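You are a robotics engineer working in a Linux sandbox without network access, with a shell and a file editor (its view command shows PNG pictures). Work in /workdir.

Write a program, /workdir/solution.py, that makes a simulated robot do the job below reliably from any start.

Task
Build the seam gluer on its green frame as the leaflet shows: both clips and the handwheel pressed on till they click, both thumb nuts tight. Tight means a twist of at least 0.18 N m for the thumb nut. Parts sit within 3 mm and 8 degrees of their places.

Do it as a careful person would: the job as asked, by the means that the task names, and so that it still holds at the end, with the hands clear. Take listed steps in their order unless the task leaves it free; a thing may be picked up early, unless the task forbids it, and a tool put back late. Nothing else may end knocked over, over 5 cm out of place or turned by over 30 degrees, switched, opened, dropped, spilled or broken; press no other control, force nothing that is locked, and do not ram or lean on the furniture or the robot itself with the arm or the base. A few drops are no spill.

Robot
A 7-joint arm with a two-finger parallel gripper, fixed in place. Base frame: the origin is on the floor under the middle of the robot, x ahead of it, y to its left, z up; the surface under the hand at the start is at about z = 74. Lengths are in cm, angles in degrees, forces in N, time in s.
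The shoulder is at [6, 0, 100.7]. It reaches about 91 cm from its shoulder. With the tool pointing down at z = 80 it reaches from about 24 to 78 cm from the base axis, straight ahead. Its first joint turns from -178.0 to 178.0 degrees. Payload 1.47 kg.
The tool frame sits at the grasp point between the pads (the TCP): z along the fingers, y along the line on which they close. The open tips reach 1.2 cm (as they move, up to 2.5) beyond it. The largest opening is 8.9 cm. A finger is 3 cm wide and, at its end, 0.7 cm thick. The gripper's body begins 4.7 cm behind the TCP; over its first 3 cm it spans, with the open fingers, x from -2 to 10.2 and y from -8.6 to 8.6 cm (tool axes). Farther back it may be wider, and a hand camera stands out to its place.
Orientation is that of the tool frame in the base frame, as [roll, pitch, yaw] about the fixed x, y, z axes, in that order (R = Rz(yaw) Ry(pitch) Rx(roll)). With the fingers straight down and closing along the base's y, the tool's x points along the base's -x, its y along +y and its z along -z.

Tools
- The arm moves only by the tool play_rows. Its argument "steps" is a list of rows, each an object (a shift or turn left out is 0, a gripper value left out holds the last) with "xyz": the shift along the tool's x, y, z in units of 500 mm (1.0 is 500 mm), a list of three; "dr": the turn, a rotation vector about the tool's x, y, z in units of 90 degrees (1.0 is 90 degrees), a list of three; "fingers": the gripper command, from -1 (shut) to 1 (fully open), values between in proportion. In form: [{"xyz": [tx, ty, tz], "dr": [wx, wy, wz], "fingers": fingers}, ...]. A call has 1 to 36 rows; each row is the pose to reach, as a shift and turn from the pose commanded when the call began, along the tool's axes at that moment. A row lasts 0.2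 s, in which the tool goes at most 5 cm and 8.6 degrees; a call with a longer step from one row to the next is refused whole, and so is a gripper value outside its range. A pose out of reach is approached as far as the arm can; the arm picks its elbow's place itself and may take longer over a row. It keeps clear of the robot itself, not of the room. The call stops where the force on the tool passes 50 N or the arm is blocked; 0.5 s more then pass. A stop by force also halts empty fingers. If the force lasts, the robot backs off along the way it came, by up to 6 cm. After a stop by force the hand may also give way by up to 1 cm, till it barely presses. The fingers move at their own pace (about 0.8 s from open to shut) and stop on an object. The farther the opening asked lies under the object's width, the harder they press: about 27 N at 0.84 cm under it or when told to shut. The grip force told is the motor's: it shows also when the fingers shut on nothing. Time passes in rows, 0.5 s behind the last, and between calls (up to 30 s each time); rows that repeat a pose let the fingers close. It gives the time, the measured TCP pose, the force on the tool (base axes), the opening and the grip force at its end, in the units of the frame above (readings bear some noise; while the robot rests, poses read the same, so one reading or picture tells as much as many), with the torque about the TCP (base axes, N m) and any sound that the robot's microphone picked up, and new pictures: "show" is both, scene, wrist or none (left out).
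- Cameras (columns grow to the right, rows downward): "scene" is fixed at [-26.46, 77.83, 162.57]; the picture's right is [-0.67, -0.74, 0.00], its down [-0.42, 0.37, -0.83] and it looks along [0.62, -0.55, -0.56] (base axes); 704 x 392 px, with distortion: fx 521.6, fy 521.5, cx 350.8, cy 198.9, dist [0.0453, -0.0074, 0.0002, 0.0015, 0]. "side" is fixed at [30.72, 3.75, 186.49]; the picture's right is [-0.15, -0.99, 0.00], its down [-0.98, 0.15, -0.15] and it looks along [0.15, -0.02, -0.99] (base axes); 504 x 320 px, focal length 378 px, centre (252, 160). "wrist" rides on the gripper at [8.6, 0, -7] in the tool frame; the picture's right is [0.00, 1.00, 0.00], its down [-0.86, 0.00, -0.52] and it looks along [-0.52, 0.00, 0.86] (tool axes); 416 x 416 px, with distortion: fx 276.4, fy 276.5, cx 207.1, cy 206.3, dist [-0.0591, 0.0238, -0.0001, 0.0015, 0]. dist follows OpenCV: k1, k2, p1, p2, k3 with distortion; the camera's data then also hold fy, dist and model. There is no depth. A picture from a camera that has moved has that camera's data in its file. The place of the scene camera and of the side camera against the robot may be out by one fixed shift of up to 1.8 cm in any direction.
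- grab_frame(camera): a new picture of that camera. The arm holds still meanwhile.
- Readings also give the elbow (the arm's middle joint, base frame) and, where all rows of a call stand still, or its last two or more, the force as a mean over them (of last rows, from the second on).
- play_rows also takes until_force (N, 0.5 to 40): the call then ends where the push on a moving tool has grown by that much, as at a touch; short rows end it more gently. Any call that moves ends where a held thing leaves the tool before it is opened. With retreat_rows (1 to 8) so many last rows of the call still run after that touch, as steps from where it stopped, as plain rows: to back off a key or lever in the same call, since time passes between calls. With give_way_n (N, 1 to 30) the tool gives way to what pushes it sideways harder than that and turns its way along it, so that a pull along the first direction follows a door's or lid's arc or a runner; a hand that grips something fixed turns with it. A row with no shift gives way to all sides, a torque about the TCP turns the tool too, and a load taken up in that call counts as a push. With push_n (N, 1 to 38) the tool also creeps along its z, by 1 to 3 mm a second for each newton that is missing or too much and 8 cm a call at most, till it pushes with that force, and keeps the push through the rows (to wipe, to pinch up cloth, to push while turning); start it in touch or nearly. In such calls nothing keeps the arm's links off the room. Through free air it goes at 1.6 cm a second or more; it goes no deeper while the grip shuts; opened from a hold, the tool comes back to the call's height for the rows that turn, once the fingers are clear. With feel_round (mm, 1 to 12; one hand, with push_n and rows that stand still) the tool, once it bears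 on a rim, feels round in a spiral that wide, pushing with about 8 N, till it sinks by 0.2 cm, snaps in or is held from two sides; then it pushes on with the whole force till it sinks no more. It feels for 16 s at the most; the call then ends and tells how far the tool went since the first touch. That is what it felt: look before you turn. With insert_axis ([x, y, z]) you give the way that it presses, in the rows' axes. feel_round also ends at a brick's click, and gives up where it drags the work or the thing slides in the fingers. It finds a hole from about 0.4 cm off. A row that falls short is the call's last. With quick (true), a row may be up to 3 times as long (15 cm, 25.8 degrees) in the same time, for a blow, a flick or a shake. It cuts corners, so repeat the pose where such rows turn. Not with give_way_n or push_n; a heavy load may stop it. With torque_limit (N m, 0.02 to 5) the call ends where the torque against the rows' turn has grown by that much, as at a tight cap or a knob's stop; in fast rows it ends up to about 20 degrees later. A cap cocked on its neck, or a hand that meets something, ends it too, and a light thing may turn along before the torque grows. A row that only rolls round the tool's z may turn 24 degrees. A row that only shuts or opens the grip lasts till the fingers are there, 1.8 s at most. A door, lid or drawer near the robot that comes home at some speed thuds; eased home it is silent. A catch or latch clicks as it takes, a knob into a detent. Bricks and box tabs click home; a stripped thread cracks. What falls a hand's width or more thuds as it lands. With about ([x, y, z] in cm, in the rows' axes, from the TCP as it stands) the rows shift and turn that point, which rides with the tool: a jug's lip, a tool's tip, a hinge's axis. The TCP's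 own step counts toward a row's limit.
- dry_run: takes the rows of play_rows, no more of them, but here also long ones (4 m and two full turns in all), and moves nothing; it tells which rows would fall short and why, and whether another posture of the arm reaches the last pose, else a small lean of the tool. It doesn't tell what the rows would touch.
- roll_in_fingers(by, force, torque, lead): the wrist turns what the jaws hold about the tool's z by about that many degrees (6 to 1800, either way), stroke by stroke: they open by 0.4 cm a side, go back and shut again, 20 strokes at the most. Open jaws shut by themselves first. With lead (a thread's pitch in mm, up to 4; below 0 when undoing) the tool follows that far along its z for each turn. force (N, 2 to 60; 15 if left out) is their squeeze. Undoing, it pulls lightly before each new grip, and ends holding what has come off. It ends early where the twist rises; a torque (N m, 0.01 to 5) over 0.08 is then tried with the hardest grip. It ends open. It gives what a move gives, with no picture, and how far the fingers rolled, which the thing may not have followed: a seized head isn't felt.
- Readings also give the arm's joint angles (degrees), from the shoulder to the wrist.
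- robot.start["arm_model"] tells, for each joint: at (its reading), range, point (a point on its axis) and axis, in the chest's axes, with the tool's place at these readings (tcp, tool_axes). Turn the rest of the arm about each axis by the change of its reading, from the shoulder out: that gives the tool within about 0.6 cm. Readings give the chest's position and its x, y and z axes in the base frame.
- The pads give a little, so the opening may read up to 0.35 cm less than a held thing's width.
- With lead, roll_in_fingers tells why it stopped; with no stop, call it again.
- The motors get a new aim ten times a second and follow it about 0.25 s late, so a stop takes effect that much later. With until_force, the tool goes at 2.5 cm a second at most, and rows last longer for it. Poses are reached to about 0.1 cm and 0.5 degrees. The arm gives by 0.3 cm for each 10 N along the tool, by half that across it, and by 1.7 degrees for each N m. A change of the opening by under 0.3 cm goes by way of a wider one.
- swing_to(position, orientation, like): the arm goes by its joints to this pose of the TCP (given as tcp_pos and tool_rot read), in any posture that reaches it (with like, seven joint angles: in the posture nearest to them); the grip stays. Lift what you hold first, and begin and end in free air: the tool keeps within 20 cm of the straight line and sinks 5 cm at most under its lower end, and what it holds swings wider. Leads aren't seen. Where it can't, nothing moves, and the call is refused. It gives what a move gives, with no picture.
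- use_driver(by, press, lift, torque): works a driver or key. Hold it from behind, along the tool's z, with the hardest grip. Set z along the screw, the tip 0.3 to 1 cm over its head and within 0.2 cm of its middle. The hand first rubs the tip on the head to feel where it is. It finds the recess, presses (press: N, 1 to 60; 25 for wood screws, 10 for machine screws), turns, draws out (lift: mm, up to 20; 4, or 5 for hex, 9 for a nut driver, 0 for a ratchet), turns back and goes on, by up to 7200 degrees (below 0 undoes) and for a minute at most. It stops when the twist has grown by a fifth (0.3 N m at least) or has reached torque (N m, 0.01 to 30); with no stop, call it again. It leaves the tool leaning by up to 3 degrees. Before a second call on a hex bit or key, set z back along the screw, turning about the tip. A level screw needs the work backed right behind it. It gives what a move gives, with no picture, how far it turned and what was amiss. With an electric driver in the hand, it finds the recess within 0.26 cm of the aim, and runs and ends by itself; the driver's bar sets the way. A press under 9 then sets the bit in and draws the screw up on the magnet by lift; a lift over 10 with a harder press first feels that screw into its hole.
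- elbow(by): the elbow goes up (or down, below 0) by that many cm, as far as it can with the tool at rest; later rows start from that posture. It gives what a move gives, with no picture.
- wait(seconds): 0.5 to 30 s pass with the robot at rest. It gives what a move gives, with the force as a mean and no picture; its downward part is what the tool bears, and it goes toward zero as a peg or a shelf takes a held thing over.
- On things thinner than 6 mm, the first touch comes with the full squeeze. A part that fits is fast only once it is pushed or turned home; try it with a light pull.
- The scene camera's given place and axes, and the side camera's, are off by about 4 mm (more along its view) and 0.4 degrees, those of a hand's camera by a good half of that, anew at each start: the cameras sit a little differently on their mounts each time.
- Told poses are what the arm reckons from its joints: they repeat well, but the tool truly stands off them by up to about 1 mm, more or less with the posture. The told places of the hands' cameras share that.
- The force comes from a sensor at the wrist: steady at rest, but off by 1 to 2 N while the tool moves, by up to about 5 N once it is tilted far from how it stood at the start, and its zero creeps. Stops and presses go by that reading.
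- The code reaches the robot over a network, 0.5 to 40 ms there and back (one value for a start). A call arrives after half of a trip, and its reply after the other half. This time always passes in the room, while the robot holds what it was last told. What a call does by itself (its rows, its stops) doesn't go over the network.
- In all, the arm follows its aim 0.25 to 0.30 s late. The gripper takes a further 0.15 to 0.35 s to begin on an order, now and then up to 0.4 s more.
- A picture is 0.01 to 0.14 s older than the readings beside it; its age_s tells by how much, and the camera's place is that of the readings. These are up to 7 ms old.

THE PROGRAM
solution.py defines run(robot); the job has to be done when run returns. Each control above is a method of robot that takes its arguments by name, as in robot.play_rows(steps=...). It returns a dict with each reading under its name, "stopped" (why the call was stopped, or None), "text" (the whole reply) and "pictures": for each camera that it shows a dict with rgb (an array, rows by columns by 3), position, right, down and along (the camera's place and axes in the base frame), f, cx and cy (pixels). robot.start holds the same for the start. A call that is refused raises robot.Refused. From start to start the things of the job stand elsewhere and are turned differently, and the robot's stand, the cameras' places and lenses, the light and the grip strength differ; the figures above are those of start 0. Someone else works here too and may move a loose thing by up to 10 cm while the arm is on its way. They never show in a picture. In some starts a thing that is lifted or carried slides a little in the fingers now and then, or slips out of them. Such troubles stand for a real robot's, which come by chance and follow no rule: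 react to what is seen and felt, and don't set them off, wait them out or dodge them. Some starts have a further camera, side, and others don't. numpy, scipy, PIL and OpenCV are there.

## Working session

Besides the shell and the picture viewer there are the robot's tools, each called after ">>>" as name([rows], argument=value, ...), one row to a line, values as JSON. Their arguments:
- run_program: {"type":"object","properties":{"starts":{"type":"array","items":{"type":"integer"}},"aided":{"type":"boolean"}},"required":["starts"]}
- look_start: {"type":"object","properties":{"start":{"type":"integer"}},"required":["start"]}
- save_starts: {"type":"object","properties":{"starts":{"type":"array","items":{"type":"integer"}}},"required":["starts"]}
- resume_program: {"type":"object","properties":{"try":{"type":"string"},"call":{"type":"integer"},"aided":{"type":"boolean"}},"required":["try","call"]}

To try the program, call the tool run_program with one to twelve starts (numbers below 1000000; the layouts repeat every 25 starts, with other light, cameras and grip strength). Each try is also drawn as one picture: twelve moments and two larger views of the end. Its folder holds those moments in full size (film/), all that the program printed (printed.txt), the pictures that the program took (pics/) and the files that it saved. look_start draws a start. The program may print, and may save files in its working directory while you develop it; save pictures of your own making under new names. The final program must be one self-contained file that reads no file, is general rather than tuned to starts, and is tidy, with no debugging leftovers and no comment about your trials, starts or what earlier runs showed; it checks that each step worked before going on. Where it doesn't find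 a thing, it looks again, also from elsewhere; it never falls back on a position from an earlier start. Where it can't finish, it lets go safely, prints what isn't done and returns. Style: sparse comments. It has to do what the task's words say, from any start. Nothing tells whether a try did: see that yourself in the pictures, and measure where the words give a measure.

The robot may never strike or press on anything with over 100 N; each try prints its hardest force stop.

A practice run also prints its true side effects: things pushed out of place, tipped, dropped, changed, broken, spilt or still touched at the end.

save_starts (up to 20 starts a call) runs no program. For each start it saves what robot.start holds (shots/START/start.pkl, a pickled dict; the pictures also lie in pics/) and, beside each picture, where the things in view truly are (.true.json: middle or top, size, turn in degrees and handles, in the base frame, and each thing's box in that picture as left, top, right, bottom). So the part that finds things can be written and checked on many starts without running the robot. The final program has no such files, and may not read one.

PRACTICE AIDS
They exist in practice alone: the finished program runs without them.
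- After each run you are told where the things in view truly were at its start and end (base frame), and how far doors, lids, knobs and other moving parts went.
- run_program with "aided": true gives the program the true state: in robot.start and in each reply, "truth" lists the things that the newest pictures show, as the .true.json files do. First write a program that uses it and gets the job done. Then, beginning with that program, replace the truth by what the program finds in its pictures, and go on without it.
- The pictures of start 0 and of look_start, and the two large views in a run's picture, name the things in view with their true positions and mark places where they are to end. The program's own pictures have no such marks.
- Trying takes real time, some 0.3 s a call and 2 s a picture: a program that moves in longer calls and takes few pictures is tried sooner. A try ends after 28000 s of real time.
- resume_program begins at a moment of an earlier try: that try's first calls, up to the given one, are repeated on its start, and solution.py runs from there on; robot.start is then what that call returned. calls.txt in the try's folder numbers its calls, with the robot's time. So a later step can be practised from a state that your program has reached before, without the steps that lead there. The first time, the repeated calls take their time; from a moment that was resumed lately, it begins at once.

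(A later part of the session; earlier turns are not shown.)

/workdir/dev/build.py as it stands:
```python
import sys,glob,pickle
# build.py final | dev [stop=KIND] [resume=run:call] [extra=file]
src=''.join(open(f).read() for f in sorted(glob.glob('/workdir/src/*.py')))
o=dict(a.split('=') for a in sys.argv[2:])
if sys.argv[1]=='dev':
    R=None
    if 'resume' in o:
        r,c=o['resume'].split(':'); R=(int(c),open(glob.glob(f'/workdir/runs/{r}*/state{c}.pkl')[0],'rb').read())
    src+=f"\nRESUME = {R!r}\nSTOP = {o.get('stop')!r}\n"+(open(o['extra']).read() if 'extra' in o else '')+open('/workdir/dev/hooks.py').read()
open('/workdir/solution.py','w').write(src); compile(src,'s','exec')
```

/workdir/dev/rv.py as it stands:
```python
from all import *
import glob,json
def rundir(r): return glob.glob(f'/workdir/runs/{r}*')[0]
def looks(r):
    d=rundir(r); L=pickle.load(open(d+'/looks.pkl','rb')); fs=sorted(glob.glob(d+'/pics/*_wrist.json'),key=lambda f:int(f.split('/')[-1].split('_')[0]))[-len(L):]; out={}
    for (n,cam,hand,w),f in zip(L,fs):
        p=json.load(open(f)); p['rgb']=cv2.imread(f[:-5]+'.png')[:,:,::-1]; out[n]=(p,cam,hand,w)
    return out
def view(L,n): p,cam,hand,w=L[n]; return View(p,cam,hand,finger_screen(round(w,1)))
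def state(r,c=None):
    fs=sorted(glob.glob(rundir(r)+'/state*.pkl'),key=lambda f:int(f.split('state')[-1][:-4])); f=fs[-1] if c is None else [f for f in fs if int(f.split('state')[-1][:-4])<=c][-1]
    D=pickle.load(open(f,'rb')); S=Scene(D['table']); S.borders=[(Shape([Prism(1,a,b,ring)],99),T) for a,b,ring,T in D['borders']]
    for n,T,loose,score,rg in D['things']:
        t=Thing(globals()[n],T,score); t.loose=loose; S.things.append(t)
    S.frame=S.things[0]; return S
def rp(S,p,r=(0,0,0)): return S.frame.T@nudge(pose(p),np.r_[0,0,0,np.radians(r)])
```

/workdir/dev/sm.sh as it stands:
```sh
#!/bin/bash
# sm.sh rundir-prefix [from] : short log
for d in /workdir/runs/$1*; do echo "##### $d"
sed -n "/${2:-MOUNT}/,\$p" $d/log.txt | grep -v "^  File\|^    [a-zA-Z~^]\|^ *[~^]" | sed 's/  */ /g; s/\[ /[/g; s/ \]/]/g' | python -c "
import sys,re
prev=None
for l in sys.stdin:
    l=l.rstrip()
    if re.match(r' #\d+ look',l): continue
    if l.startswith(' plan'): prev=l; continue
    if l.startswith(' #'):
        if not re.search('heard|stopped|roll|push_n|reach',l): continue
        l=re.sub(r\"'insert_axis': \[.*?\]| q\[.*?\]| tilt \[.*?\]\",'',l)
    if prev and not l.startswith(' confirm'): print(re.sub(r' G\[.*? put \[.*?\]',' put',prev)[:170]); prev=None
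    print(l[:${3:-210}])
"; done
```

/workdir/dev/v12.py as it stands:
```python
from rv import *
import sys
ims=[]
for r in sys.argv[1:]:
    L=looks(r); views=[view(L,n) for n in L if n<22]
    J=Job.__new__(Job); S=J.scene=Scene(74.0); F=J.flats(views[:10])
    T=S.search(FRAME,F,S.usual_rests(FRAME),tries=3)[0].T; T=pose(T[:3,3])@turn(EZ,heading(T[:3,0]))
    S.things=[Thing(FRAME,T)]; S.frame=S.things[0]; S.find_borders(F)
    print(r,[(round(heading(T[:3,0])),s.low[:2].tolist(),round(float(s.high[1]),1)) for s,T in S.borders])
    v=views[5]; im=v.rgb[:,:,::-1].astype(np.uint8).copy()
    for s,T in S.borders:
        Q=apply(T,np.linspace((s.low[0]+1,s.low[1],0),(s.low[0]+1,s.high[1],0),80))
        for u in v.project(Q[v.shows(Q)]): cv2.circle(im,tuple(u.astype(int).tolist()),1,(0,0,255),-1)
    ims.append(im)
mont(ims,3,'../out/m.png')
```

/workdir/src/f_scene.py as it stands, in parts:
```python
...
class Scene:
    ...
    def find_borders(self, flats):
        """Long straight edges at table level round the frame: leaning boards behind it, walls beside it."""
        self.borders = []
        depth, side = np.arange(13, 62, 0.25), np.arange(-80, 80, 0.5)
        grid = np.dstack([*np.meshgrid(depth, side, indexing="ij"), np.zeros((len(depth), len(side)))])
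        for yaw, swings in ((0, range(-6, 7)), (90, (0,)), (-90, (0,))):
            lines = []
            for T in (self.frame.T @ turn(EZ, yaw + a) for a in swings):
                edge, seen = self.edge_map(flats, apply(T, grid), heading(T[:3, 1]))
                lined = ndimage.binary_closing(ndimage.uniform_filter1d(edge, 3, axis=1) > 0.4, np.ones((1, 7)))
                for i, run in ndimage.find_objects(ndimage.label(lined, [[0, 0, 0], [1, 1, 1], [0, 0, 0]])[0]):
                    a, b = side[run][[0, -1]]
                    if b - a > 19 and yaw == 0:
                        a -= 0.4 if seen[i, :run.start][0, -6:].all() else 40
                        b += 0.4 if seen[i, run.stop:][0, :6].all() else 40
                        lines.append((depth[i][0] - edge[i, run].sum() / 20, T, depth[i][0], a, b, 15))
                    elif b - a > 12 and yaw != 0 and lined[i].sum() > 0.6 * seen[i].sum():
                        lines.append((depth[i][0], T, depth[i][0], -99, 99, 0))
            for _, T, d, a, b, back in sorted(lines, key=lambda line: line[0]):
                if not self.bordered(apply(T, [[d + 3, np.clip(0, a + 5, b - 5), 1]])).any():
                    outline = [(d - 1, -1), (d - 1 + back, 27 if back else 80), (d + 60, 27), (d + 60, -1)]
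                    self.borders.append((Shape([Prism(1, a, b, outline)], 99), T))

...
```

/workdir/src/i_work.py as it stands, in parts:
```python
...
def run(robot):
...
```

View /workdir/out/m.png

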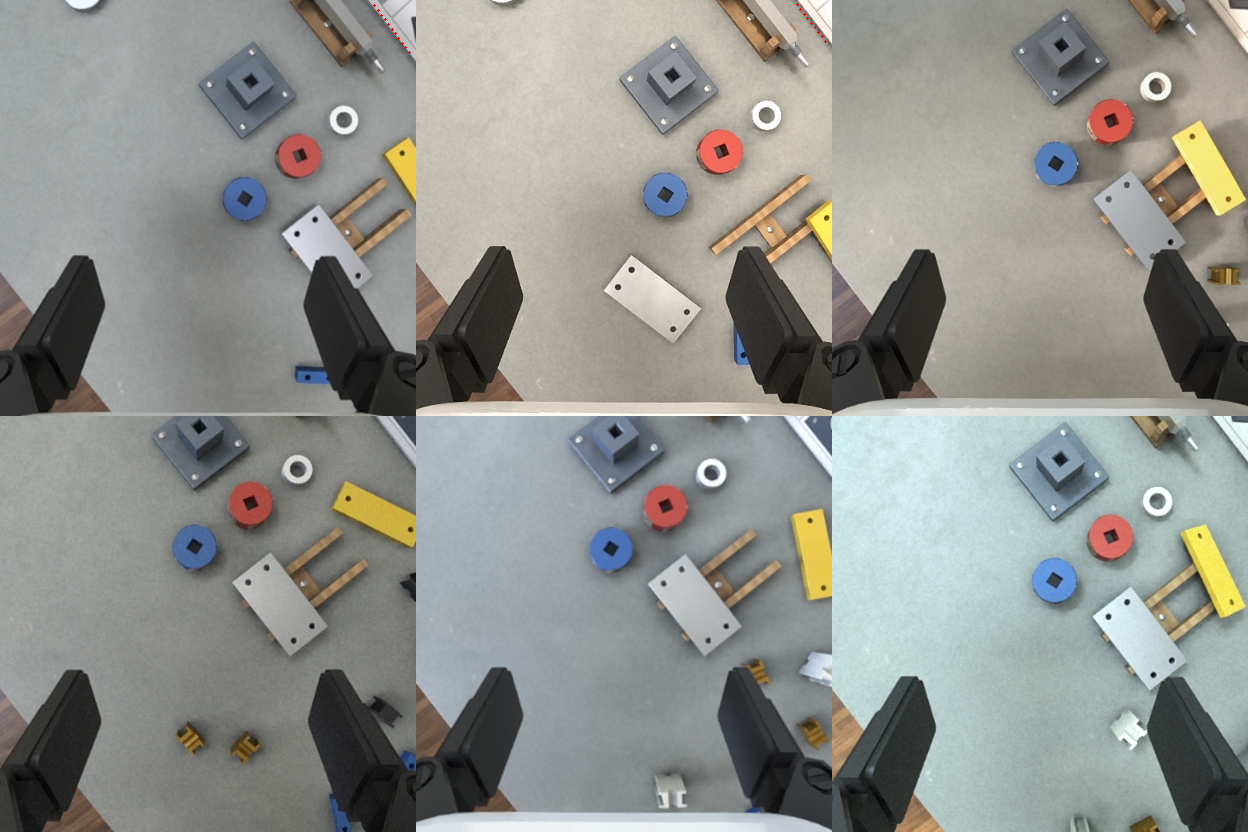

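```bash
cd /workdir; python - <<'E'
p='src/f_scene.py'; s=open(p).read()
old=s[s.index("                    if b - a > 19 and yaw == 0:"):s.index("                        lines.append((depth[i][0] - edge")]
new='''                    ends = seen[i, :run.start][0, -6:].all(), seen[i, run.stop:][0, :6].all()
                    if b - a > (19 if all(ends) else 12) and yaw == 0:
                        a, b = a - (0.4 if ends[0] else 40), b + (0.4 if ends[1] else 40)
'''
s=s.replace(old,new)
open(p,'w').write(s)
E
cd dev; OMP_NUM_THREADS=1 python v12.py 016_start0 016_start6 015_start1 016_start10 016_start4 015_start3 016_start7 016_start8
```

```text
016_start0 [(-5, [15.25, 51.1], 105.0), (-2, [17.5, -18.4], 24.4), (-4, [16.5, 45.6], 104.5), (-90, [46.0, -99.0], 99.0)]
016_start6 [(-6, [14.75, 50.1], 103.5), (0, [20.25, -21.9], 21.4), (-90, [46.25, -99.0], 99.0)]
015_start1 [(-6, [15.0, 46.6], 99.5), (-2, [18.75, -19.9], 22.9), (-90, [45.25, -99.0], 99.0)]
016_start10 [(-3, [15.75, -20.4], 22.4), (-90, [45.5, -99.0], 99.0)]
016_start4 [(0, [20.25, -21.4], 21.4), (-90, [45.0, -99.0], 99.0)]
015_start3 [(-6, [15.25, 47.1], 100.5), (2, [19.5, -24.9], 17.9), (-90, [45.5, -99.0], 99.0)]
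016_start7 [(-5, [16.0, 46.6], 100.0), (0, [20.0, -26.9], 20.4), (-90, [46.25, -99.0], 99.0)]
016_start8 [(-6, [14.75, 51.1], 104.5), (0, [20.25, -21.4], 21.4), (-2, [19.0, 44.6], 104.5), (-90, [45.5, -99.0], 99.0)]
```

```bash
cd /workdir; sed -i 's/np.clip(0, a + 5, b - 5)/np.clip(0, a + 1.5, b - 1.5)/' src/f_scene.py; cd dev;  OMP_NUM_THREADS=1 python v12.py 016_start0 016_start6 015_start1 015_start3 016_start7 016_start8; cd ..; python dev/build.py dev
```

```text
016_start0 [(-5, [15.25, 51.1], 105.0), (-2, [17.5, -18.4], 24.4), (-4, [16.25, 47.1], 105.0), (-4, [16.5, 45.6], 104.5), (-90, [46.0, -99.0], 99.0)]
016_start6 [(-6, [14.75, 50.1], 103.5), (-5, [16.25, 46.1], 102.0), (0, [20.25, -21.9], 21.4), (-90, [46.25, -99.0], 99.0)]
015_start1 [(-6, [15.0, 46.6], 99.5), (-2, [18.75, -19.9], 22.9), (-90, [45.25, -99.0], 99.0)]
015_start3 [(-6, [15.25, 47.1], 100.5), (2, [19.5, -24.9], 17.9), (-90, [45.5, -99.0], 99.0)]
016_start7 [(-5, [16.0, 46.6], 100.0), (0, [20.0, -26.9], 20.4), (-90, [46.25, -99.0], 99.0)]
016_start8 [(-6, [14.75, 51.1], 104.5), (-6, [15.25, 47.1], 105.0), (0, [20.25, -21.4], 21.4), (-90, [45.5, -99.0], 99.0)]
```

>>> run_program(starts=[0,10,4,6], aided=true)

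```text
start 0: the program ran to its end; ended at 430 s after 188 calls; force stops 0; side effects: none; picture: runs/017_start0/film.png
truly, at the start (base frame, cm): low bronze bearing middle [36.7, 4.9, 74.9], turned -95.0 degrees; low bronze bearing middle [81.6, 21.3, 74.9], turned -66.0 degrees; tall white bearing middle [37.3, -12.2, 75.9], turned -20.0 degrees; tall white bearing middle [68.4, -3.3, 75.9], turned 4.0 degrees; black pressure block middle [46.1, 15.5, 75.0], turned 158.0 degrees; black pressure block middle [87.5, 20.4, 75.0], turned -162.0 degrees; steel paste roller middle [49.4, -31.3, 77.5], turned 0.0 degrees; red rubber roller middle [56.9, -30.2, 77.5], turned 0.0 degrees; brass metering rod middle [63.4, -29.1, 77.4], turned 0.0 degrees; paste pan middle [66.1, 18.9, 75.8], turned -98.0 degrees; feed table middle [53.3, 36.3, 75.7], turned -90.0 degrees; yellow delivery plate middle [68.9, 35.6, 74.4], turned -94.0 degrees; blue side guide middle [43.0, 24.2, 74.6], turned -131.0 degrees; blue side guide middle [53.9, 12.1, 74.6], turned 33.0 degrees; orange clip middle [39.3, -5.9, 74.7], turned 158.0 degrees; thumb nut middle [72.1, 3.0, 74.7], turned 4.0 degrees
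truly, at the end (base frame, cm): low bronze bearing middle [57.0, -14.1, 78.9], turned -90.0 degrees; low bronze bearing middle [81.1, 21.4, 74.9], turned -63.0 degrees; tall white bearing middle [37.3, -12.2, 75.9], turned -20.0 degrees; tall white bearing middle [68.4, -3.3, 75.9], turned 4.0 degrees; black pressure block middle [46.1, 15.5, 75.0], turned 158.0 degrees; black pressure block middle [87.5, 20.4, 75.0], turned -162.0 degrees; steel paste roller middle [49.4, -31.3, 77.5], turned 0.0 degrees; red rubber roller middle [56.9, -30.2, 77.5], turned 0.0 degrees; brass metering rod middle [63.4, -29.1, 77.4], turned 0.0 degrees; paste pan middle [57.0, -6.7, 76.8], turned 89.0 degrees; feed table middle [53.3, 36.3, 75.7], turned -90.0 degrees; yellow delivery plate middle [68.9, 35.6, 74.4], turned -94.0 degrees; blue side guide middle [43.0, 24.2, 74.6], turned -131.0 degrees; blue side guide middle [53.9, 12.1, 74.6], turned 33.0 degrees; orange clip middle [39.3, -5.9, 74.7], turned 158.0 degrees; thumb nut middle [72.1, 3.0, 74.7], turned 4.0 degrees
the grip on the low bronze bearing failed; trying again
the grip on the low bronze bearing failed; trying again
the grip on the low bronze bearing failed; trying again
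the low bronze bearing isn't where it was; trying again
the grip on the low bronze bearing failed; trying again
the grip on the low bronze bearing failed; trying again
the grip on the low bronze bearing failed; trying again
the low bronze bearing isn't where it was; trying again
the grip on the low bronze bearing failed; trying again
the grip on the low bronze bearing failed; trying again
Stopped: the low bronze bearing couldn't be seated. Not done: low bronze bearing, steel paste roller, brass metering rod, tall white bearing, tall white bearing, red rubber roller, black pressure block, black pressure block, orange clip, orange clip, handwheel, yellow delivery plate, feed table, blue side guide, blue side guide, thumb nut, thumb nut

start 10: the program ran to its end; ended at 1308 s after 485 calls; force stops 0; side effects: none; picture: runs/017_start10/film.png
truly, at the start (base frame, cm): low bronze bearing middle [39.2, 34.9, 74.9], turned -79.0 degrees; low bronze bearing middle [34.7, 39.9, 74.9], turned -177.0 degrees; tall white bearing middle [42.7, 11.9, 75.9], turned -23.0 degrees; tall white bearing middle [68.0, 13.8, 75.9], turned -129.0 degrees; black pressure block middle [68.6, 37.2, 75.0], turned 2.0 degrees; black pressure block middle [55.6, 27.6, 75.0], turned 12.0 degrees; steel paste roller middle [49.4, -21.3, 77.5], turned 0.0 degrees; red rubber roller middle [56.9, -20.2, 77.5], turned 0.0 degrees; brass metering rod middle [63.4, -19.1, 77.4], turned 0.0 degrees; paste pan middle [68.1, 26.0, 75.8], turned -94.0 degrees; feed table middle [53.3, 46.3, 75.7], turned -90.0 degrees; yellow delivery plate middle [70.4, 47.3, 74.4], turned -64.0 degrees; blue side guide middle [43.3, 20.0, 74.6], turned 154.0 degrees; blue side guide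 middle [52.9, 19.3, 74.6], turned 116.0 degrees; orange clip middle [62.7, -7.8, 74.7], turned -56.0 degrees; thumb nut middle [44.9, -7.2, 74.7], turned -133.0 degrees
truly, at the end (base frame, cm): low bronze bearing middle [57.0, 10.7, 78.9], turned -90.0 degrees; low bronze bearing middle [57.0, -4.2, 78.9], turned 90.0 degrees; tall white bearing middle [57.0, 10.7, 81.7], turned -90.0 degrees; tall white bearing middle [57.0, -4.2, 81.7], turned -90.0 degrees; black pressure block middle [57.0, 10.7, 84.7], turned -90.0 degrees; black pressure block middle [57.0, -4.1, 84.7], turned -90.0 degrees; steel paste roller middle [56.9, 2.0, 79.8], turned 0.0 degrees; red rubber roller middle [57.0, 3.2, 83.6], turned 0.0 degrees; brass metering rod middle [59.6, 4.3, 80.6], turned 0.0 degrees; paste pan middle [57.0, 3.3, 76.8], turned -90.0 degrees; feed table middle [51.5, 3.3, 81.7], turned -89.0 degrees; yellow delivery plate middle [63.2, 3.2, 81.4], turned -90.0 degrees; blue side guide middle [51.5, 7.7, 82.6], turned 90.0 degrees; blue side guide middle [51.5, -1.2, 82.6], turned 90.0 degrees; orange clip middle [61.5, 1.4, 76.2], turned 179.0 degrees; thumb nut middle [50.1, -1.1, 83.9], turned -140.0 degrees
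the grip on the low bronze bearing failed; trying again
the low bronze bearing isn't where it was; trying again
the yellow delivery plate isn't where it was; trying again
the grip on the yellow delivery plate failed; trying again
the grip on the yellow delivery plate failed; trying again
the yellow delivery plate isn't where it was; trying again
the yellow delivery plate has slid too far; trying again
the yellow delivery plate isn't where it was; trying again

start 4: the program ran to its end; ended at 1140 s after 383 calls; force stops 0; side effects: none; picture: runs/017_start4/film.png
truly, at the start (base frame, cm): low bronze bearing middle [54.3, 34.6, 74.9], turned -16.0 degrees; low bronze bearing middle [55.4, 23.9, 74.9], turned -7.0 degrees; tall white bearing middle [60.9, 30.3, 75.9], turned -71.0 degrees; tall white bearing middle [36.9, 30.2, 75.9], turned 55.0 degrees; black pressure block middle [37.3, 12.7, 75.0], turned 2.0 degrees; black pressure block middle [69.6, 3.6, 75.0], turned 164.0 degrees; steel paste roller middle [49.4, -21.3, 77.5], turned 0.0 degrees; red rubber roller middle [56.9, -20.2, 77.5], turned 0.0 degrees; brass metering rod middle [63.4, -19.1, 77.4], turned 0.0 degrees; paste pan middle [71.3, 21.5, 75.8], turned -109.0 degrees; feed table middle [53.3, 46.3, 75.7], turned -90.0 degrees; yellow delivery plate middle [70.0, 41.5, 74.4], turned -117.0 degrees; blue side guide middle [83.7, 37.4, 74.6], turned -151.0 degrees; blue side guide middle [42.8, 17.7, 74.6], turned -5.0 degrees; orange clip middle [75.3, -36.0, 74.7], turned -85.0 degrees; thumb nut middle [70.8, -7.7, 74.7], turned 69.0 degrees
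truly, at the end (base frame, cm): low bronze bearing middle [57.1, 10.7, 78.9], turned -90.0 degrees; low bronze bearing middle [57.0, -4.2, 78.9], turned -90.0 degrees; tall white bearing middle [57.1, -4.1, 81.7], turned -90.0 degrees; tall white bearing middle [57.1, 10.7, 81.7], turned 90.0 degrees; black pressure block middle [57.1, 10.7, 84.7], turned -90.0 degrees; black pressure block middle [57.0, -4.1, 84.7], turned 90.0 degrees; steel paste roller middle [57.0, 2.3, 79.8], turned 0.0 degrees; red rubber roller middle [57.0, 3.3, 83.6], turned 0.0 degrees; brass metering rod middle [59.8, 4.3, 80.6], turned 0.0 degrees; paste pan middle [57.0, 3.3, 76.8], turned -90.0 degrees; feed table middle [51.5, 3.3, 81.7], turned -90.0 degrees; yellow delivery plate middle [63.3, 3.3, 81.4], turned 90.0 degrees; blue side guide middle [51.5, 7.6, 82.6], turned 91.0 degrees; blue side guide middle [51.6, -1.2, 82.6], turned -90.0 degrees; orange clip middle [57.0, 10.7, 86.5], turned 90.0 degrees; thumb nut middle [50.1, -1.1, 83.9], turned 49.0 degrees
the grip on the low bronze bearing failed; trying again
the low bronze bearing isn't where it was; trying again

start 6: the program ran to its end; ended at 1376 s after 638 calls; force stops 1, the hardest at 50 N; side effects: none; picture: runs/017_start6/film.png
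truly, at the start (base frame, cm): low bronze bearing middle [55.8, 14.8, 74.9], turned -155.0 degrees; low bronze bearing middle [72.3, 13.6, 74.9], turned -34.0 degrees; tall white bearing middle [37.7, 0.6, 75.9], turned -4.0 degrees; tall white bearing middle [71.6, 24.8, 75.9], turned 179.0 degrees; black pressure block middle [48.2, 11.9, 75.0], turned -68.0 degrees; black pressure block middle [77.6, 22.0, 75.0], turned -147.0 degrees; steel paste roller middle [49.4, -31.3, 77.5], turned 0.0 degrees; red rubber roller middle [56.9, -30.2, 77.5], turned 0.0 degrees; brass metering rod middle [63.4, -29.1, 77.4], turned 0.0 degrees; paste pan middle [64.3, 13.2, 75.8], turned 95.0 degrees; feed table middle [40.4, 38.4, 74.3], turned -76.0 degrees; yellow delivery plate middle [63.2, 29.6, 75.2], turned -89.0 degrees; blue side guide middle [46.0, 27.1, 74.6], turned 144.0 degrees; blue side guide middle [86.0, 32.3, 74.6], turned 140.0 degrees; orange clip middle [66.0, -47.6, 74.7], turned -48.0 degrees; thumb nut middle [76.5, -35.5, 74.7], turned 133.0 degrees
truly, at the end (base frame, cm): low bronze bearing middle [56.9, -14.1, 78.9], turned -90.0 degrees; low bronze bearing middle [57.1, 0.6, 78.9], turned -90.0 degrees; tall white bearing middle [60.0, -18.1, 75.0], turned -83.0 degrees; tall white bearing middle [57.0, 0.6, 81.7], turned 91.0 degrees; black pressure block middle [77.0, -18.8, 75.0], turned 65.0 degrees; black pressure block middle [57.0, 0.7, 84.7], turned 89.0 degrees; steel paste roller middle [52.5, -29.6, 76.8], turned -134.0 degrees; red rubber roller middle [64.2, -5.1, 79.7], turned 61.0 degrees; brass metering rod middle [59.7, -5.7, 80.6], turned 0.0 degrees; paste pan middle [57.0, -6.7, 76.8], turned -90.0 degrees; feed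 table middle [40.4, 38.4, 74.3], turned -76.0 degrees; yellow delivery plate middle [63.2, 29.6, 75.2], turned -89.0 degrees; blue side guide middle [46.0, 27.1, 74.6], turned 144.0 degrees; blue side guide middle [86.0, 32.3, 74.6], turned 140.0 degrees; orange clip middle [56.6, 24.7, 74.7], turned -30.0 degrees; thumb nut middle [76.5, -35.5, 74.7], turned 133.0 degrees
the handwheel doesn't sit right; trying again
the handwheel doesn't sit right; trying again
the handwheel isn't where it was; trying again
the grip on the handwheel failed; trying again
a move fell short (stopped in row 3: the force on the tool passed its limit at 50 N (the readings are from after the stop); the commanded pose is now the measured one); trying again
the handwheel isn't where it was; trying again
the handwheel doesn't go in; trying again
the handwheel doesn't go in; trying again
the handwheel doesn't go in; trying again
the handwheel doesn't go in; trying again
the handwheel doesn't go in; trying again
Stopped: the handwheel couldn't be seated. Not done: handwheel, yellow delivery plate, feed table, blue side guide, blue side guide, thumb nut, thumb nut
```

```bash
cd /workdir; grep END runs/017*/log.txt; dev/sm.sh 017_start0 "MOUNT LOW (0, 7" 230 | head -50; sed -n '/MOUNT LOW (0, 7/,$p' runs/017_start0/log.txt | sed 's/  */ /g; s/\[ /[/g; s/ \]/]/g' | cut -c1-200 | sed -n 2,14p
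```

```text
runs/017_start0/log.txt:END real 636s robot 467 cpu 118
runs/017_start10/log.txt:END real 1655s robot 1455 cpu 145
runs/017_start4/log.txt:END real 1409s robot 1249 cpu 108
runs/017_start6/log.txt:END real 1935s robot 1553 cpu 330
##### /workdir/runs/017_start0
== MOUNT LOW (0, 7.42, 4.0) after call 63 real 298 robot 175
 confirm 0.77 moved [-0.04 0.01 -0.04] 0.0 T-E [0.01 0.02 0.03]
 plan LOW at [81.59 21.28 74.87] cost 9.5 pick [24.12 28.42 3.04] yaw -43.6 tilt [-31. -32.6] w3.20 put yaw 90.0 tilt [45. -0.] drop 0.0 STAGE
 MISHAP the grip on the low bronze bearing failed
 confirm 0.68 moved [0.08 -0.03 0.] 0.9 T-E [-0.07 0.04 0.03]
 plan LOW at [81.67 21.26 74.87] cost 10.2 pick [24.25 28.33 3.09] yaw 137.4 tilt [-25.7 -28.] w3.20 put yaw -45.0 tilt [26.9 26.9] drop 0.0 STAGE
 MISHAP the grip on the low bronze bearing failed
 confirm 0.78 moved [-0.04 0.1 -0.] 0.8 T-E [-0.04 -0.05 0.03]
 plan LOW at [81.64 21.35 74.87] cost 13.5 pick [24.16 28.49 3.04] yaw -43.4 tilt [-30.9 -32.7] w3.20 put yaw 90.0 tilt [45. -0.] drop 0.0 STAGE
 MISHAP the grip on the low bronze bearing failed
 confirm 0.67 moved [0.07 -0.04 0.] 1.0 T-E [-0. 0.09 0.03]
 plan LOW at [81.7 21.31 74.87] cost 14.2 pick [24.28 28.38 3.09] yaw 137.6 tilt [-25.6 -28.1] w3.20 put yaw -45.0 tilt [26.9 26.9] drop 0.0 STAGE
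 DRAG LOW
 #96 t218 play 16 {'until_force': 3} -> [24.77 28.07 4.25] yaw 105.6 F[-0.2 -0.3 1.2] w0.00 stopped in row 14: '
 confirm LOST
 plan LOW at [68.66 21.31 74.87] cost 2.9 pick [11.66 28. 3.81] yaw 25.6 tilt [0. -0.] w1.92 put yaw -0.0 tilt [-0. -0.] drop 0.3 direct
 MISHAP the low bronze bearing isn't where it was
 LOOK FOR LOW
 stray [24.4 28.09 0.02] r[-1.2 -0.4 25.7] 0.69 T-E [0. -0.01 0.01]; [0.85 44.72 0.96] r[90. 0.3 0.2] 0.30 ;
 stray [24.39 28.11 0.07] r[-0. -0.2 25.9] 0.73 T-E [0.01 -0.02 -0.04];
 confirm 0.80 moved [-0.02 -0.02 -0.07] 0.4 T-E [0.02 -0. 0.03]
 plan LOW at [81.38 21.4 74.87] cost 9.1 pick [23.89 28.53 3.04] yaw -42.4 tilt [-30.4 -33.2] w3.20 put yaw 90.0 tilt [45. -0.] drop 0.0 STAGE
 MISHAP the grip on the low bronze bearing failed
 confirm 0.67 moved [0.04 -0.05 0.] 0.8 T-E [-0.01 0.05 0.03]
 plan LOW at [81.41 21.35 74.87] cost 9.8 pick [23.99 28.42 3.09] yaw 138.4 tilt [-25.2 -28.4] w3.20 put yaw -45.0 tilt [26.9 26.9] drop 0.0 STAGE
 MISHAP the grip on the low bronze bearing failed
 confirm 0.68 moved [-0.02 -0.02 -0.] 0.1 T-E [0.01 0.07 0.03]
 plan LOW at [81.39 21.33 74.87] cost 11.3 pick [23.15 29.12 3.11] yaw 138.2 tilt [-20. -22.4] w3.20 put yaw 90.0 tilt [-30. 0.] drop 0.0 STAGE
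 MISHAP the grip on the low bronze bearing failed
 #143 t315 play 8 -> [23.04 29.08 15.91] yaw 138.2 F[-0.2 -0.4 0.] w6.04 out of reach, approached as far as the arm can: row 6 (row 6: the arm is stretched; short by 1.2 cm and 0.0 degrees)
 confirm 0.77 moved [-0.06 0.08 0.] 0.5 T-E [-0.04 -0.11 0.03]
 plan LOW at [81.34 21.41 74.87] cost 12.7 pick [23.85 28.53 3.04] yaw -41.2 tilt [-29.7 -33.8] w3.20 put yaw 90.0 tilt [45. -0.] drop 0.0 STAGE
 DRAG LOW
 #149 t344 play 16 {'until_force': 3} -> [23.34 27.78 4.21] yaw 106.2 F[-0.1 -0.4 1.] w0.00 stopped in row 15: '
 confirm LOST
 plan LOW at [68.32 21.35 74.87] cost 2.9 pick [11.31 28.04 3.81] yaw 26.8 tilt [0. 0.] w1.92 put yaw -0.0 tilt [-0. -0.] drop 0.3 direct
 MISHAP the low bronze bearing isn't where it was
 LOOK FOR LOW
 stray [24.13 28.06 0.09] r[-0.6 -0.3 26.5] 0.69 T-E [-0.03 0.03 -0.06]; [0.89 42.89 0.96] r[3.5 -125.5 -125.5] 0.27 ;
 stray [24.16 28.09 0.04] r[0.3 -0.4 26.9] 0.73 T-E [-0.06 0.01 -0.01];
 confirm 0.79 moved [-0.05 -0.01 -0.05] 0.6 T-E [-0.01 0.02 0.03]
 plan LOW at [81.11 21.38 74.87] cost 8.6 pick [23.62 28.5 3.04] yaw -41.5 tilt [-29.8 -33.7] w3.20 put yaw 90.0 tilt [45. -0.] drop 0.0 STAGE
 MISHAP the grip on the low bronze bearing failed
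 confirm 0.68 moved [0.06 -0.07 0.] 0.5 T-E [-0.06 0.09 0.03]
 plan LOW at [81.16 21.31 74.87] cost 9.4 pick [23.73 28.37 3.44] yaw 139.0 tilt [-24.9 -28.7] w3.20 put yaw -45.0 tilt [26.9 26.9] drop 0.0 STAGE
 MISHAP the grip on the low bronze bearing failed
 MISHAP the low bronze bearing couldn't be seated
END real 636s robot 467 cpu 118
 plan LOW at [81.64 21.28 74.91] cost 9.5 pick [24.16 28.42 3.08] yaw -43.5 tilt [-31. -32.6] w3.20 G[0. 0.65 3.04] put [5.38 26.56 3.04] yaw 90.0 tilt [45. -0.] drop 0.0 STAGE
 #64 t140 play 12 -> [24.26 28.28 10.18] yaw -43.6 tilt [-30.8 -32.8] F[-0.5 0.2 0.8] w6.08 q[-40 -7 53 79] 
 #65 look
 confirm 0.77 moved [-0.04 0.01 -0.04] 0.0 T-E [0.01 0.02 0.03]
 plan LOW at [81.59 21.28 74.87] cost 9.5 pick [24.12 28.42 3.04] yaw -43.6 tilt [-31. -32.6] w3.20 G[0. 0.65 3.04] put [5.38 26.56 3.04] yaw 90.0 tilt [45. -0.] drop 0.0 STAGE
 #66 t143 play 1 -> [24.11 28.47 9.95] yaw -43.5 tilt [-30.9 -32.9] F[-0.4 -0.3 1.] w6.08 q[-40 -7 53 79] 
 #67 t146 play 12 {'until_force': 6} -> [24.12 28.5 4.04] yaw -43.6 tilt [-30.9 -32.8] F[-0.7 -0.1 1.] w6.08 q[-40 -7 50 82] 
 #68 t148 play 6 {'until_force': 5} -> [24.11 28.43 2.99] yaw -43.6 tilt [-30.8 -32.8] F[-0.5 -0.4 1.1] w6.08 q[-40 -7 50 83] 
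 #69 t149 play 2 -> [24.11 28.46 3.03] yaw -43.3 tilt [-31. -32.6] F[-1.3 0.3 1.9] w3.68 q[-39 -7 51 83] 
 #70 t151 play 2 -> [24.1 28.43 3.] yaw -43.3 tilt [-31. -32.6] F[-0.7 -0.3 0.8] w6.04 q[-39 -7 51 83] 
 #71 t153 play 5 -> [24.15 28.4 10.] yaw -43.3 tilt [-31. -32.6] F[-0.4 -0.3 0.7] w6.04 q[-40 -7 54 79] 
 MISHAP the grip on the low bronze bearing failed
 #72 t155 play 8 -> [24.13 28.39 19.47] yaw -43.4 tilt [-31.1 -32.5] F[-0.6 -0.3 0.6] w6.04 q[-39 -7 62 73] 
```

```bash
cd /workdir; c() { sed 's/  */ /g; s/\[ /[/g; s/ \]/]/g; s/ q\[[^]]*\]//' | cut -c1-${1:-200}; }; grep -A5 DRAG runs/017_start0/log.txt | c | head -6;  grep -A5 DRAG runs/017_start10/log.txt | c; dev/sm.sh 017_start10 "MOUNT CLIP" 200 | grep -v "fingers rolled" | head -90
```

```text
 DRAG LOW
 #94 t212 play 9 -> [24.71 28.08 11.21] yaw 105.5 tilt [6.7 -24.3] F[-0.1 -0.1 0.2] w0.00 
 #95 t215 play 12 {'until_force': 6} -> [24.71 28.11 5.23] yaw 105.6 tilt [6.7 -24.2] F[-0.2 -0.1 0.5] w0.00 
 #96 t218 play 16 {'until_force': 3} -> [24.77 28.07 4.25] yaw 105.6 tilt [6.7 -24.2] F[-0.2 -0.3 1.2] w0.00 stopped in row 14: '
 #97 t224 play 27 {'until_force': 14} -> [11.73 28.07 4.18] yaw 105.5 tilt [6.6 -24.2] F[-0.1 -0.3 0.5] w0.00 
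 #98 t226 play 5 -> [11.7 28.14 11.1] yaw 105.6 tilt [6.6 -24.1] F[-0.2 -0.2 0.6] w0.00 
 DRAG PLATE
 #267 t517 play 11 -> [13.02 43.79 10.15] yaw 126.4 tilt [15. -20.1] F[0.1 -0.1 0.8] w0.00 
 #268 t521 play 12 {'until_force': 6} -> [13. 43.88 4.2] yaw 126.2 tilt [15.1 -20.1] F[-0.3 0.1 0.8] w0.00 
 #269 t524 play 16 {'until_force': 3} -> [13.03 43.88 3.21] yaw 126.3 tilt [15. -20.1] F[-0.4 0. 1.5] w0.00 stopped in row 13: '
 #270 t530 play 27 {'until_force': 14} -> [15.31 31.03 3.2] yaw 126.3 tilt [15. -20.1] F[0. -0.5 3.3] w0.00 
 #271 t532 play 5 -> [15.29 31.04 10.15] yaw 126.3 tilt [15. -20.1] F[0. 0.1 0.6] w0.00 
##### /workdir/runs/017_start10
== MOUNT CLIP (0, -7.42, 11.83) after call 211 real 695 robot 559
 confirm 0.79 moved [-0.01 0.01 -0.03] 0.1 T-E [0.01 0.06 -0.01]
 plan CLIP at [62.69 -7.86 74.71] cost 1.9 pick [5.8 -11.26 3.47] yaw -55.6 tilt [9.9 6.8] w4.80 put yaw -90.0 tilt [12. -0.] drop 0.0 direct
 held 0.79 slid [-0.03 0. 0.01] 0.1 | firm [-0.07 0.01 0.02] | loose 0.81 [-0.07 0.01 0.03] 0.9 T-E [0.07 0.02 -0.04]
 aim -> tool [-0. -7.62 15.3] yaw -89.8 tilt [11.9 -0.1] drop 0.0
 #224 t439 play 9 {'until_force': 25} -> [-0.01 -7.56 15.26] yaw -89.9 F[-5.7 2.1 10.9] w4.80 heard: snap
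 inspect ok 0.89 free 0.90 [-0.02 -0.01 -0.] 0.9 T-E [0.02 0.05 -0.04]
== MOUNT CLIP (0, 7.42, 11.83) after call 228 real 721 robot 583
 confirm 0.86 moved [-0.07 0.05 -0.] 0.1
 plan CLIP at [46.12 -35.8 74.71] cost 1.2 pick [-10.73 -38.92 3.23] yaw 54.1 tilt [-9.7 7.] w1.80 put yaw -0.0 tilt [0. 12.] drop 0.0 direct
 held 0.78 slid [-0.03 0.04 0.01] 0.5 | firm [-0.05 0.08 0.01] | loose 0.78 [-0.06 0.08 0.02] 0.1
 aim -> tool [0.21 7.36 15.03] yaw 0.4 tilt [-0.1 12.1] drop 0.0
 #240 t467 play 9 {'until_force': 25} -> [0.19 7.41 14.99] yaw 0.6 F[-4.2 -0.7 10.9] w1.81 heard: snap
 inspect ok 0.87 free 0.88 [0.02 -0.04 0.] 1.0
== MOUNT WHEEL (0, -10.32, 5.8) after call 244 real 744 robot 606
 confirm 0.58 moved [0.04 0.1 -0.16] 1.3
 plan WHEEL at [71.23 -31.39 76.36] cost 4.0 pick [13.86 -35.14 4.6] yaw 89.5 tilt [-0.1 -10.] w4.20 put yaw 90.0 tilt [-0. -0.] drop 0.0 direct
 held 0.39 slid [-0.04 -0.03 -0.] 0.0 | firm [-0.09 -0.06 -0.] | loose 0.46 [0.08 -0.02 -0.19] 0.4
 aim -> tool [0.03 -10.95 8.16] yaw 90.0 tilt [-0.2 0.2] drop 0.0
 #255 t495 play 9 {'until_force': 7} -> [0.04 -12.28 8.15] yaw 90.0 F[0.1 -1.4 0.2] w4.07 stopped in row 9: '
 #256 t500 play 5 {'push_n': 10, 'feel_round': 4, } -> [-0.07 -10.7 7.89] yaw 89.8 F[0.1 -1.3 0.5] w4.07 the tool went since the first touch: [-0.11, 1.56, -0.25] | heard: pop, snap | stopped in row 5
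 #257 t501 play 4 {'until_force': 7} -> [0.04 -11.39 8.14] yaw 90.1 F[-0.1 -0.2 -1.5] w4.05 heard: pop
 inspect hidden
== MOUNT PLATE (6.2, 0, 7.0) after call 260 real 785 robot 641
 confirm 0.70 moved [-0.05 -0. -0.03] 0.5 T-E [-0.08 -0.02 -0.01]
 plan PLATE at [70.48 47.32 74.41] NONE
 DRAG PLATE
 #269 t524 play 16 {'until_force': 3} -> [13.03 43.88 3.21] yaw 126.3 F[-0.4 0. 1.5] w0.00 stopped in row 13: '
 confirm LOST
 plan PLATE at [72.75 34.47 74.41] cost 9.2 pick [15.79 30.67 3.] yaw 94.4 tilt [37.9 2.9] w3.80 put yaw -90.0 tilt [-38. 0.] drop 0.0 STAGE
 MISHAP the yellow delivery plate isn't where it was
 LOOK FOR PLATE
 stray [15.25 34.61 0.1] r[0.2 -2.3 25.7] 0.71 T-E [-0.14 -0.07 -0.11];
 stray [15.32 34.64 0.18] r[0.3 -3.9 25.7] 0.68 T-E [-0.2 -0.09 -0.19];
 confirm 0.94 moved [-0.21 -0.02 -0.18] 3.9 T-E [0. -0.07 -0.01]
 plan PLATE at [72.1 37.87 74.41] cost 9.5 pick [15.13 34.08 3.] yaw 93.7 tilt [37.9 2.5] w3.80 put yaw -90.0 tilt [-38. 0.] drop 0.0 STAGE
 MISHAP the grip on the yellow delivery plate failed
 confirm 0.71 moved [-0.08 0.02 -0.] 4.6 T-E [-0.01 0.01 -0.01]
 plan PLATE at [72.01 37.89 74.41] cost 9.2 pick [15. 34.09 3.] yaw -90.9 tilt [38. -0.6] w3.80 put yaw -0.0 tilt [0. 38.] drop 0.0 STAGE
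 MISHAP the grip on the yellow delivery plate failed
 confirm LOST
 plan PLATE at [72.01 37.89 74.41] cost 12.6 pick [15. 34.09 3.] yaw 89.1 tilt [38. -0.6] w3.80 put yaw -90.0 tilt [-38. 0.] drop 0.0 STAGE
 MISHAP the yellow delivery plate isn't where it was
 LOOK FOR PLATE
 stray [15.01 34.78 0.15] r[-0.1 -3. 15.9] 0.73 T-E [-0.09 -0.04 -0.16];
 stray [15.01 34.77 0.12] r[0. -2.6 16.] 0.74 T-E [-0.1 -0.03 -0.12];
 confirm 0.94 moved [-0.08 0.01 -0.11] 2.6 T-E [-0.02 -0.04 -0.01]
 plan PLATE at [71.92 38.04 74.41] cost 8.5 pick [14.96 34.34 3.17] yaw 95.0 tilt [29.9 2.6] w3.80 put yaw 90.0 tilt [30. -0.] drop 0.0 direct
 held 0.16 slid [0. 0. 0.] 0.0 | firm [0.1 -0.22 0.06] | loose 0.26 [0.12 0.05 -0.1] 32.4 T-E [0. -0.06 -0.01]
 aim -> tool [6.22 -0.4 10.16] yaw 89.9 tilt [30.1 -0.1] drop 0.1
 #335 t643 play 9 {'until_force': 7} -> [6.21 -0.39 11.32] yaw 89.9 F[-0.4 -0.3 1.3] w4.00 stopped in row 7: '
 #336 t660 play 5 {'push_n': 10, 'feel_round': 4, } -> [6.19 -0.55 11.34] yaw 89.5 F[-1.1 -2.7 8.8] w3.96 the tool went since the first touch: [-0.05, -0.13, 0.01]
 #338 t663 play 5 {'until_force': 7} -> [6.02 -0.4 11.33] yaw 89.5 F[-0.8 -0.5 1.8] w3.96 stopped in row 3: '
 held 0.19 slid [0. 0. 0.] 0.0 | firm [0.12 -0.05 0.07] | loose 0.24 [-0.48 0.05 -0.08] 30.0 T-E [0.01 -0.02 0.03]
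 aim -> tool [6.22 -0.4 10.16] yaw 89.9 tilt [30.1 -0.1] drop 0.1
 #343 t670 play 9 {'until_force': 7} -> [6.16 -0.32 11.32] yaw 90.3 F[-0.8 -0.3 1.3] w3.96 stopped in row 8: '
 #344 t685 play 5 {'push_n': 10, 'feel_round': 4, } -> [5.59 -0.52 11.] yaw 91.5 F[-0.2 0.7 2.] w3.92 the tool went since the first touch: [-0.6, -0.2, -0.34] | stopped in row 5: it sank and bears aga
 #345 t686 play 5 {'until_force': 7} -> [5.63 -0.52 10.99] yaw 91.1 F[-0.4 0.3 1.3] w3.92 stopped in row 3: '
 held 0.19 slid [0.37 -0.1 -0.16] 36.1 | firm [0.11 0.04 0.06] | loose 0.40 [0.37 -0.1 -0.16] 36.1 T-E [0.08 -0.3 -0.37]
 MISHAP the yellow delivery plate has slid too far
 #351 t705 play 36 {'until_force': 4} -> [-23.37 -26.38 3.76] yaw -0.0 F[-0.3 0. 1.] w1.12 stopped in row 36: the held thing left the tool; the commanded pose is now the measured one
 confirm LOST
 plan PLATE at [32.93 -22.96 75.34] cost 6.0 pick [-26.65 -26.52 7.27] yaw -89.5 tilt [2.5 -23.7] w0.80 put yaw 0.0 tilt [0. -0.] drop 0.0 STAGE
 MISHAP the yellow delivery plate isn't where it was
 LOOK FOR PLATE
 stray [-24.32 -25.58 0.01] r[-0.2 -0.1 -85.6] 0.74 T-E [0.04 -0.01 -0.02];
 stray [-24.31 -25.56 0.03] r[0.1 0.4 -85.6] 0.74 T-E [0.03 -0.02 -0.04];
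 confirm 0.86 moved [0. 0.01 -0.03] 0.4 T-E [0.03 -0.03 -0.01]
 plan PLATE at [32.67 -22.27 74.41] cost 1.8 pick [-24.3 -25.56 2.72] yaw 4.3 tilt [-0. 0.] w3.80 put yaw 90.0 tilt [-0. -0.] drop 0.0 direct
 held 0.79 slid [-0.01 -0. 0.] 0.1 | firm [-0.01 -0.01 0.] | loose 0.80 [-0.02 -0.01 0.02] 0.2 T-E [0.04 -0.01 -0.04]
 aim -> tool [6.2 -0.06 9.73] yaw 90.0 tilt [0.1 -0.1] drop 0.0
 inspect ok 0.87 free 0.87 [0.01 0.01 0.07] 0.2 T-E [0.02 -0.07 -0.01]
== MOUNT FEED (-5.52, 0, 7.4) after call 384 real 1051 robot 861
 confirm 0.73 moved [-0.06 0. -0.04] 0.5 T-E [0.03 0. -0.]
 plan FEED at [53.27 46.3 75.7] cost 8.1 pick [-3.73 43.02 3.67] yaw 90.1 tilt [0. -0.] w5.80 put yaw 90.0 tilt [-0. -0.] drop 2.3 direct
 held 0.77 slid [-0.02 0.03 -0.] 0.1 | firm [-0.04 0.05 -0.] | loose 0.77 [-0.04 0.05 0.] 0.2 T-E [0.04 -0.01 -0.05]
 aim -> tool [-5.5 -0.01 9.67] yaw 90.0 tilt [0. -0.1] drop 2.3
 inspect ok 0.86 free 0.85 [-0.01 0.03 -0.12] 1.2 T-E [0.04 0.02 -0.01]
== MOUNT GUIDE (-5.52, -4.4, 8.0) after call 400 real 1093 robot 900
 confirm 0.79 moved [0.03 -0.06 -0.01] 0.1 T-E [-0.03 -0.03 -0.01]
 plan GUIDE at [52.93 19.33 74.61] cost 0.9 pick [-4.06 16.05 3.01] yaw 25.9 tilt [-0. -0.] w1.60 put yaw -0.0 tilt [-0. -0.] drop 0.0 direct
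 held 0.66 slid [-0.01 0.01 0.] 0.2 | firm [-0.02 0.03 0.] | loose 0.67 [-0.08 0.02 0.07] 0.7 T-E [0.05 -0.05 0.02]
 aim -> tool [-5.43 -4.43 11.07] yaw 0.3 tilt [0.1 -0.] drop 0.0
 inspect ok 0.77 free 0.79 [-0.07 -0.05 -0.24] 0.8 T-E [0.04 -0.08 -0.01]
== MOUNT GUIDE (-5.52, 4.4, 8.0) after call 415 real 1128 robot 934
 confirm 0.82 moved [0.03 -0.05 -0.01] 0.2 T-E [0. -0.01 -0.01]
 plan GUIDE at [43.3 20.01 74.61] cost 0.9 pick [-13.69 16.73 3.01] yaw 64.0 tilt [0. -0.] w1.60 put yaw -0.0 tilt [-0. -0.] drop 0.0 direct
 held 0.63 slid [-0.01 -0.01 0.] 0.1 | firm [-0.02 -0.02 0.] | loose 0.65 [-0.12 -0.02 0.11] 0.8 T-E [0.03 0.02 -0.06]
 aim -> tool [-5.58 4.4 10.95] yaw 0.1 tilt [0.2 0.1] drop 0.0
```

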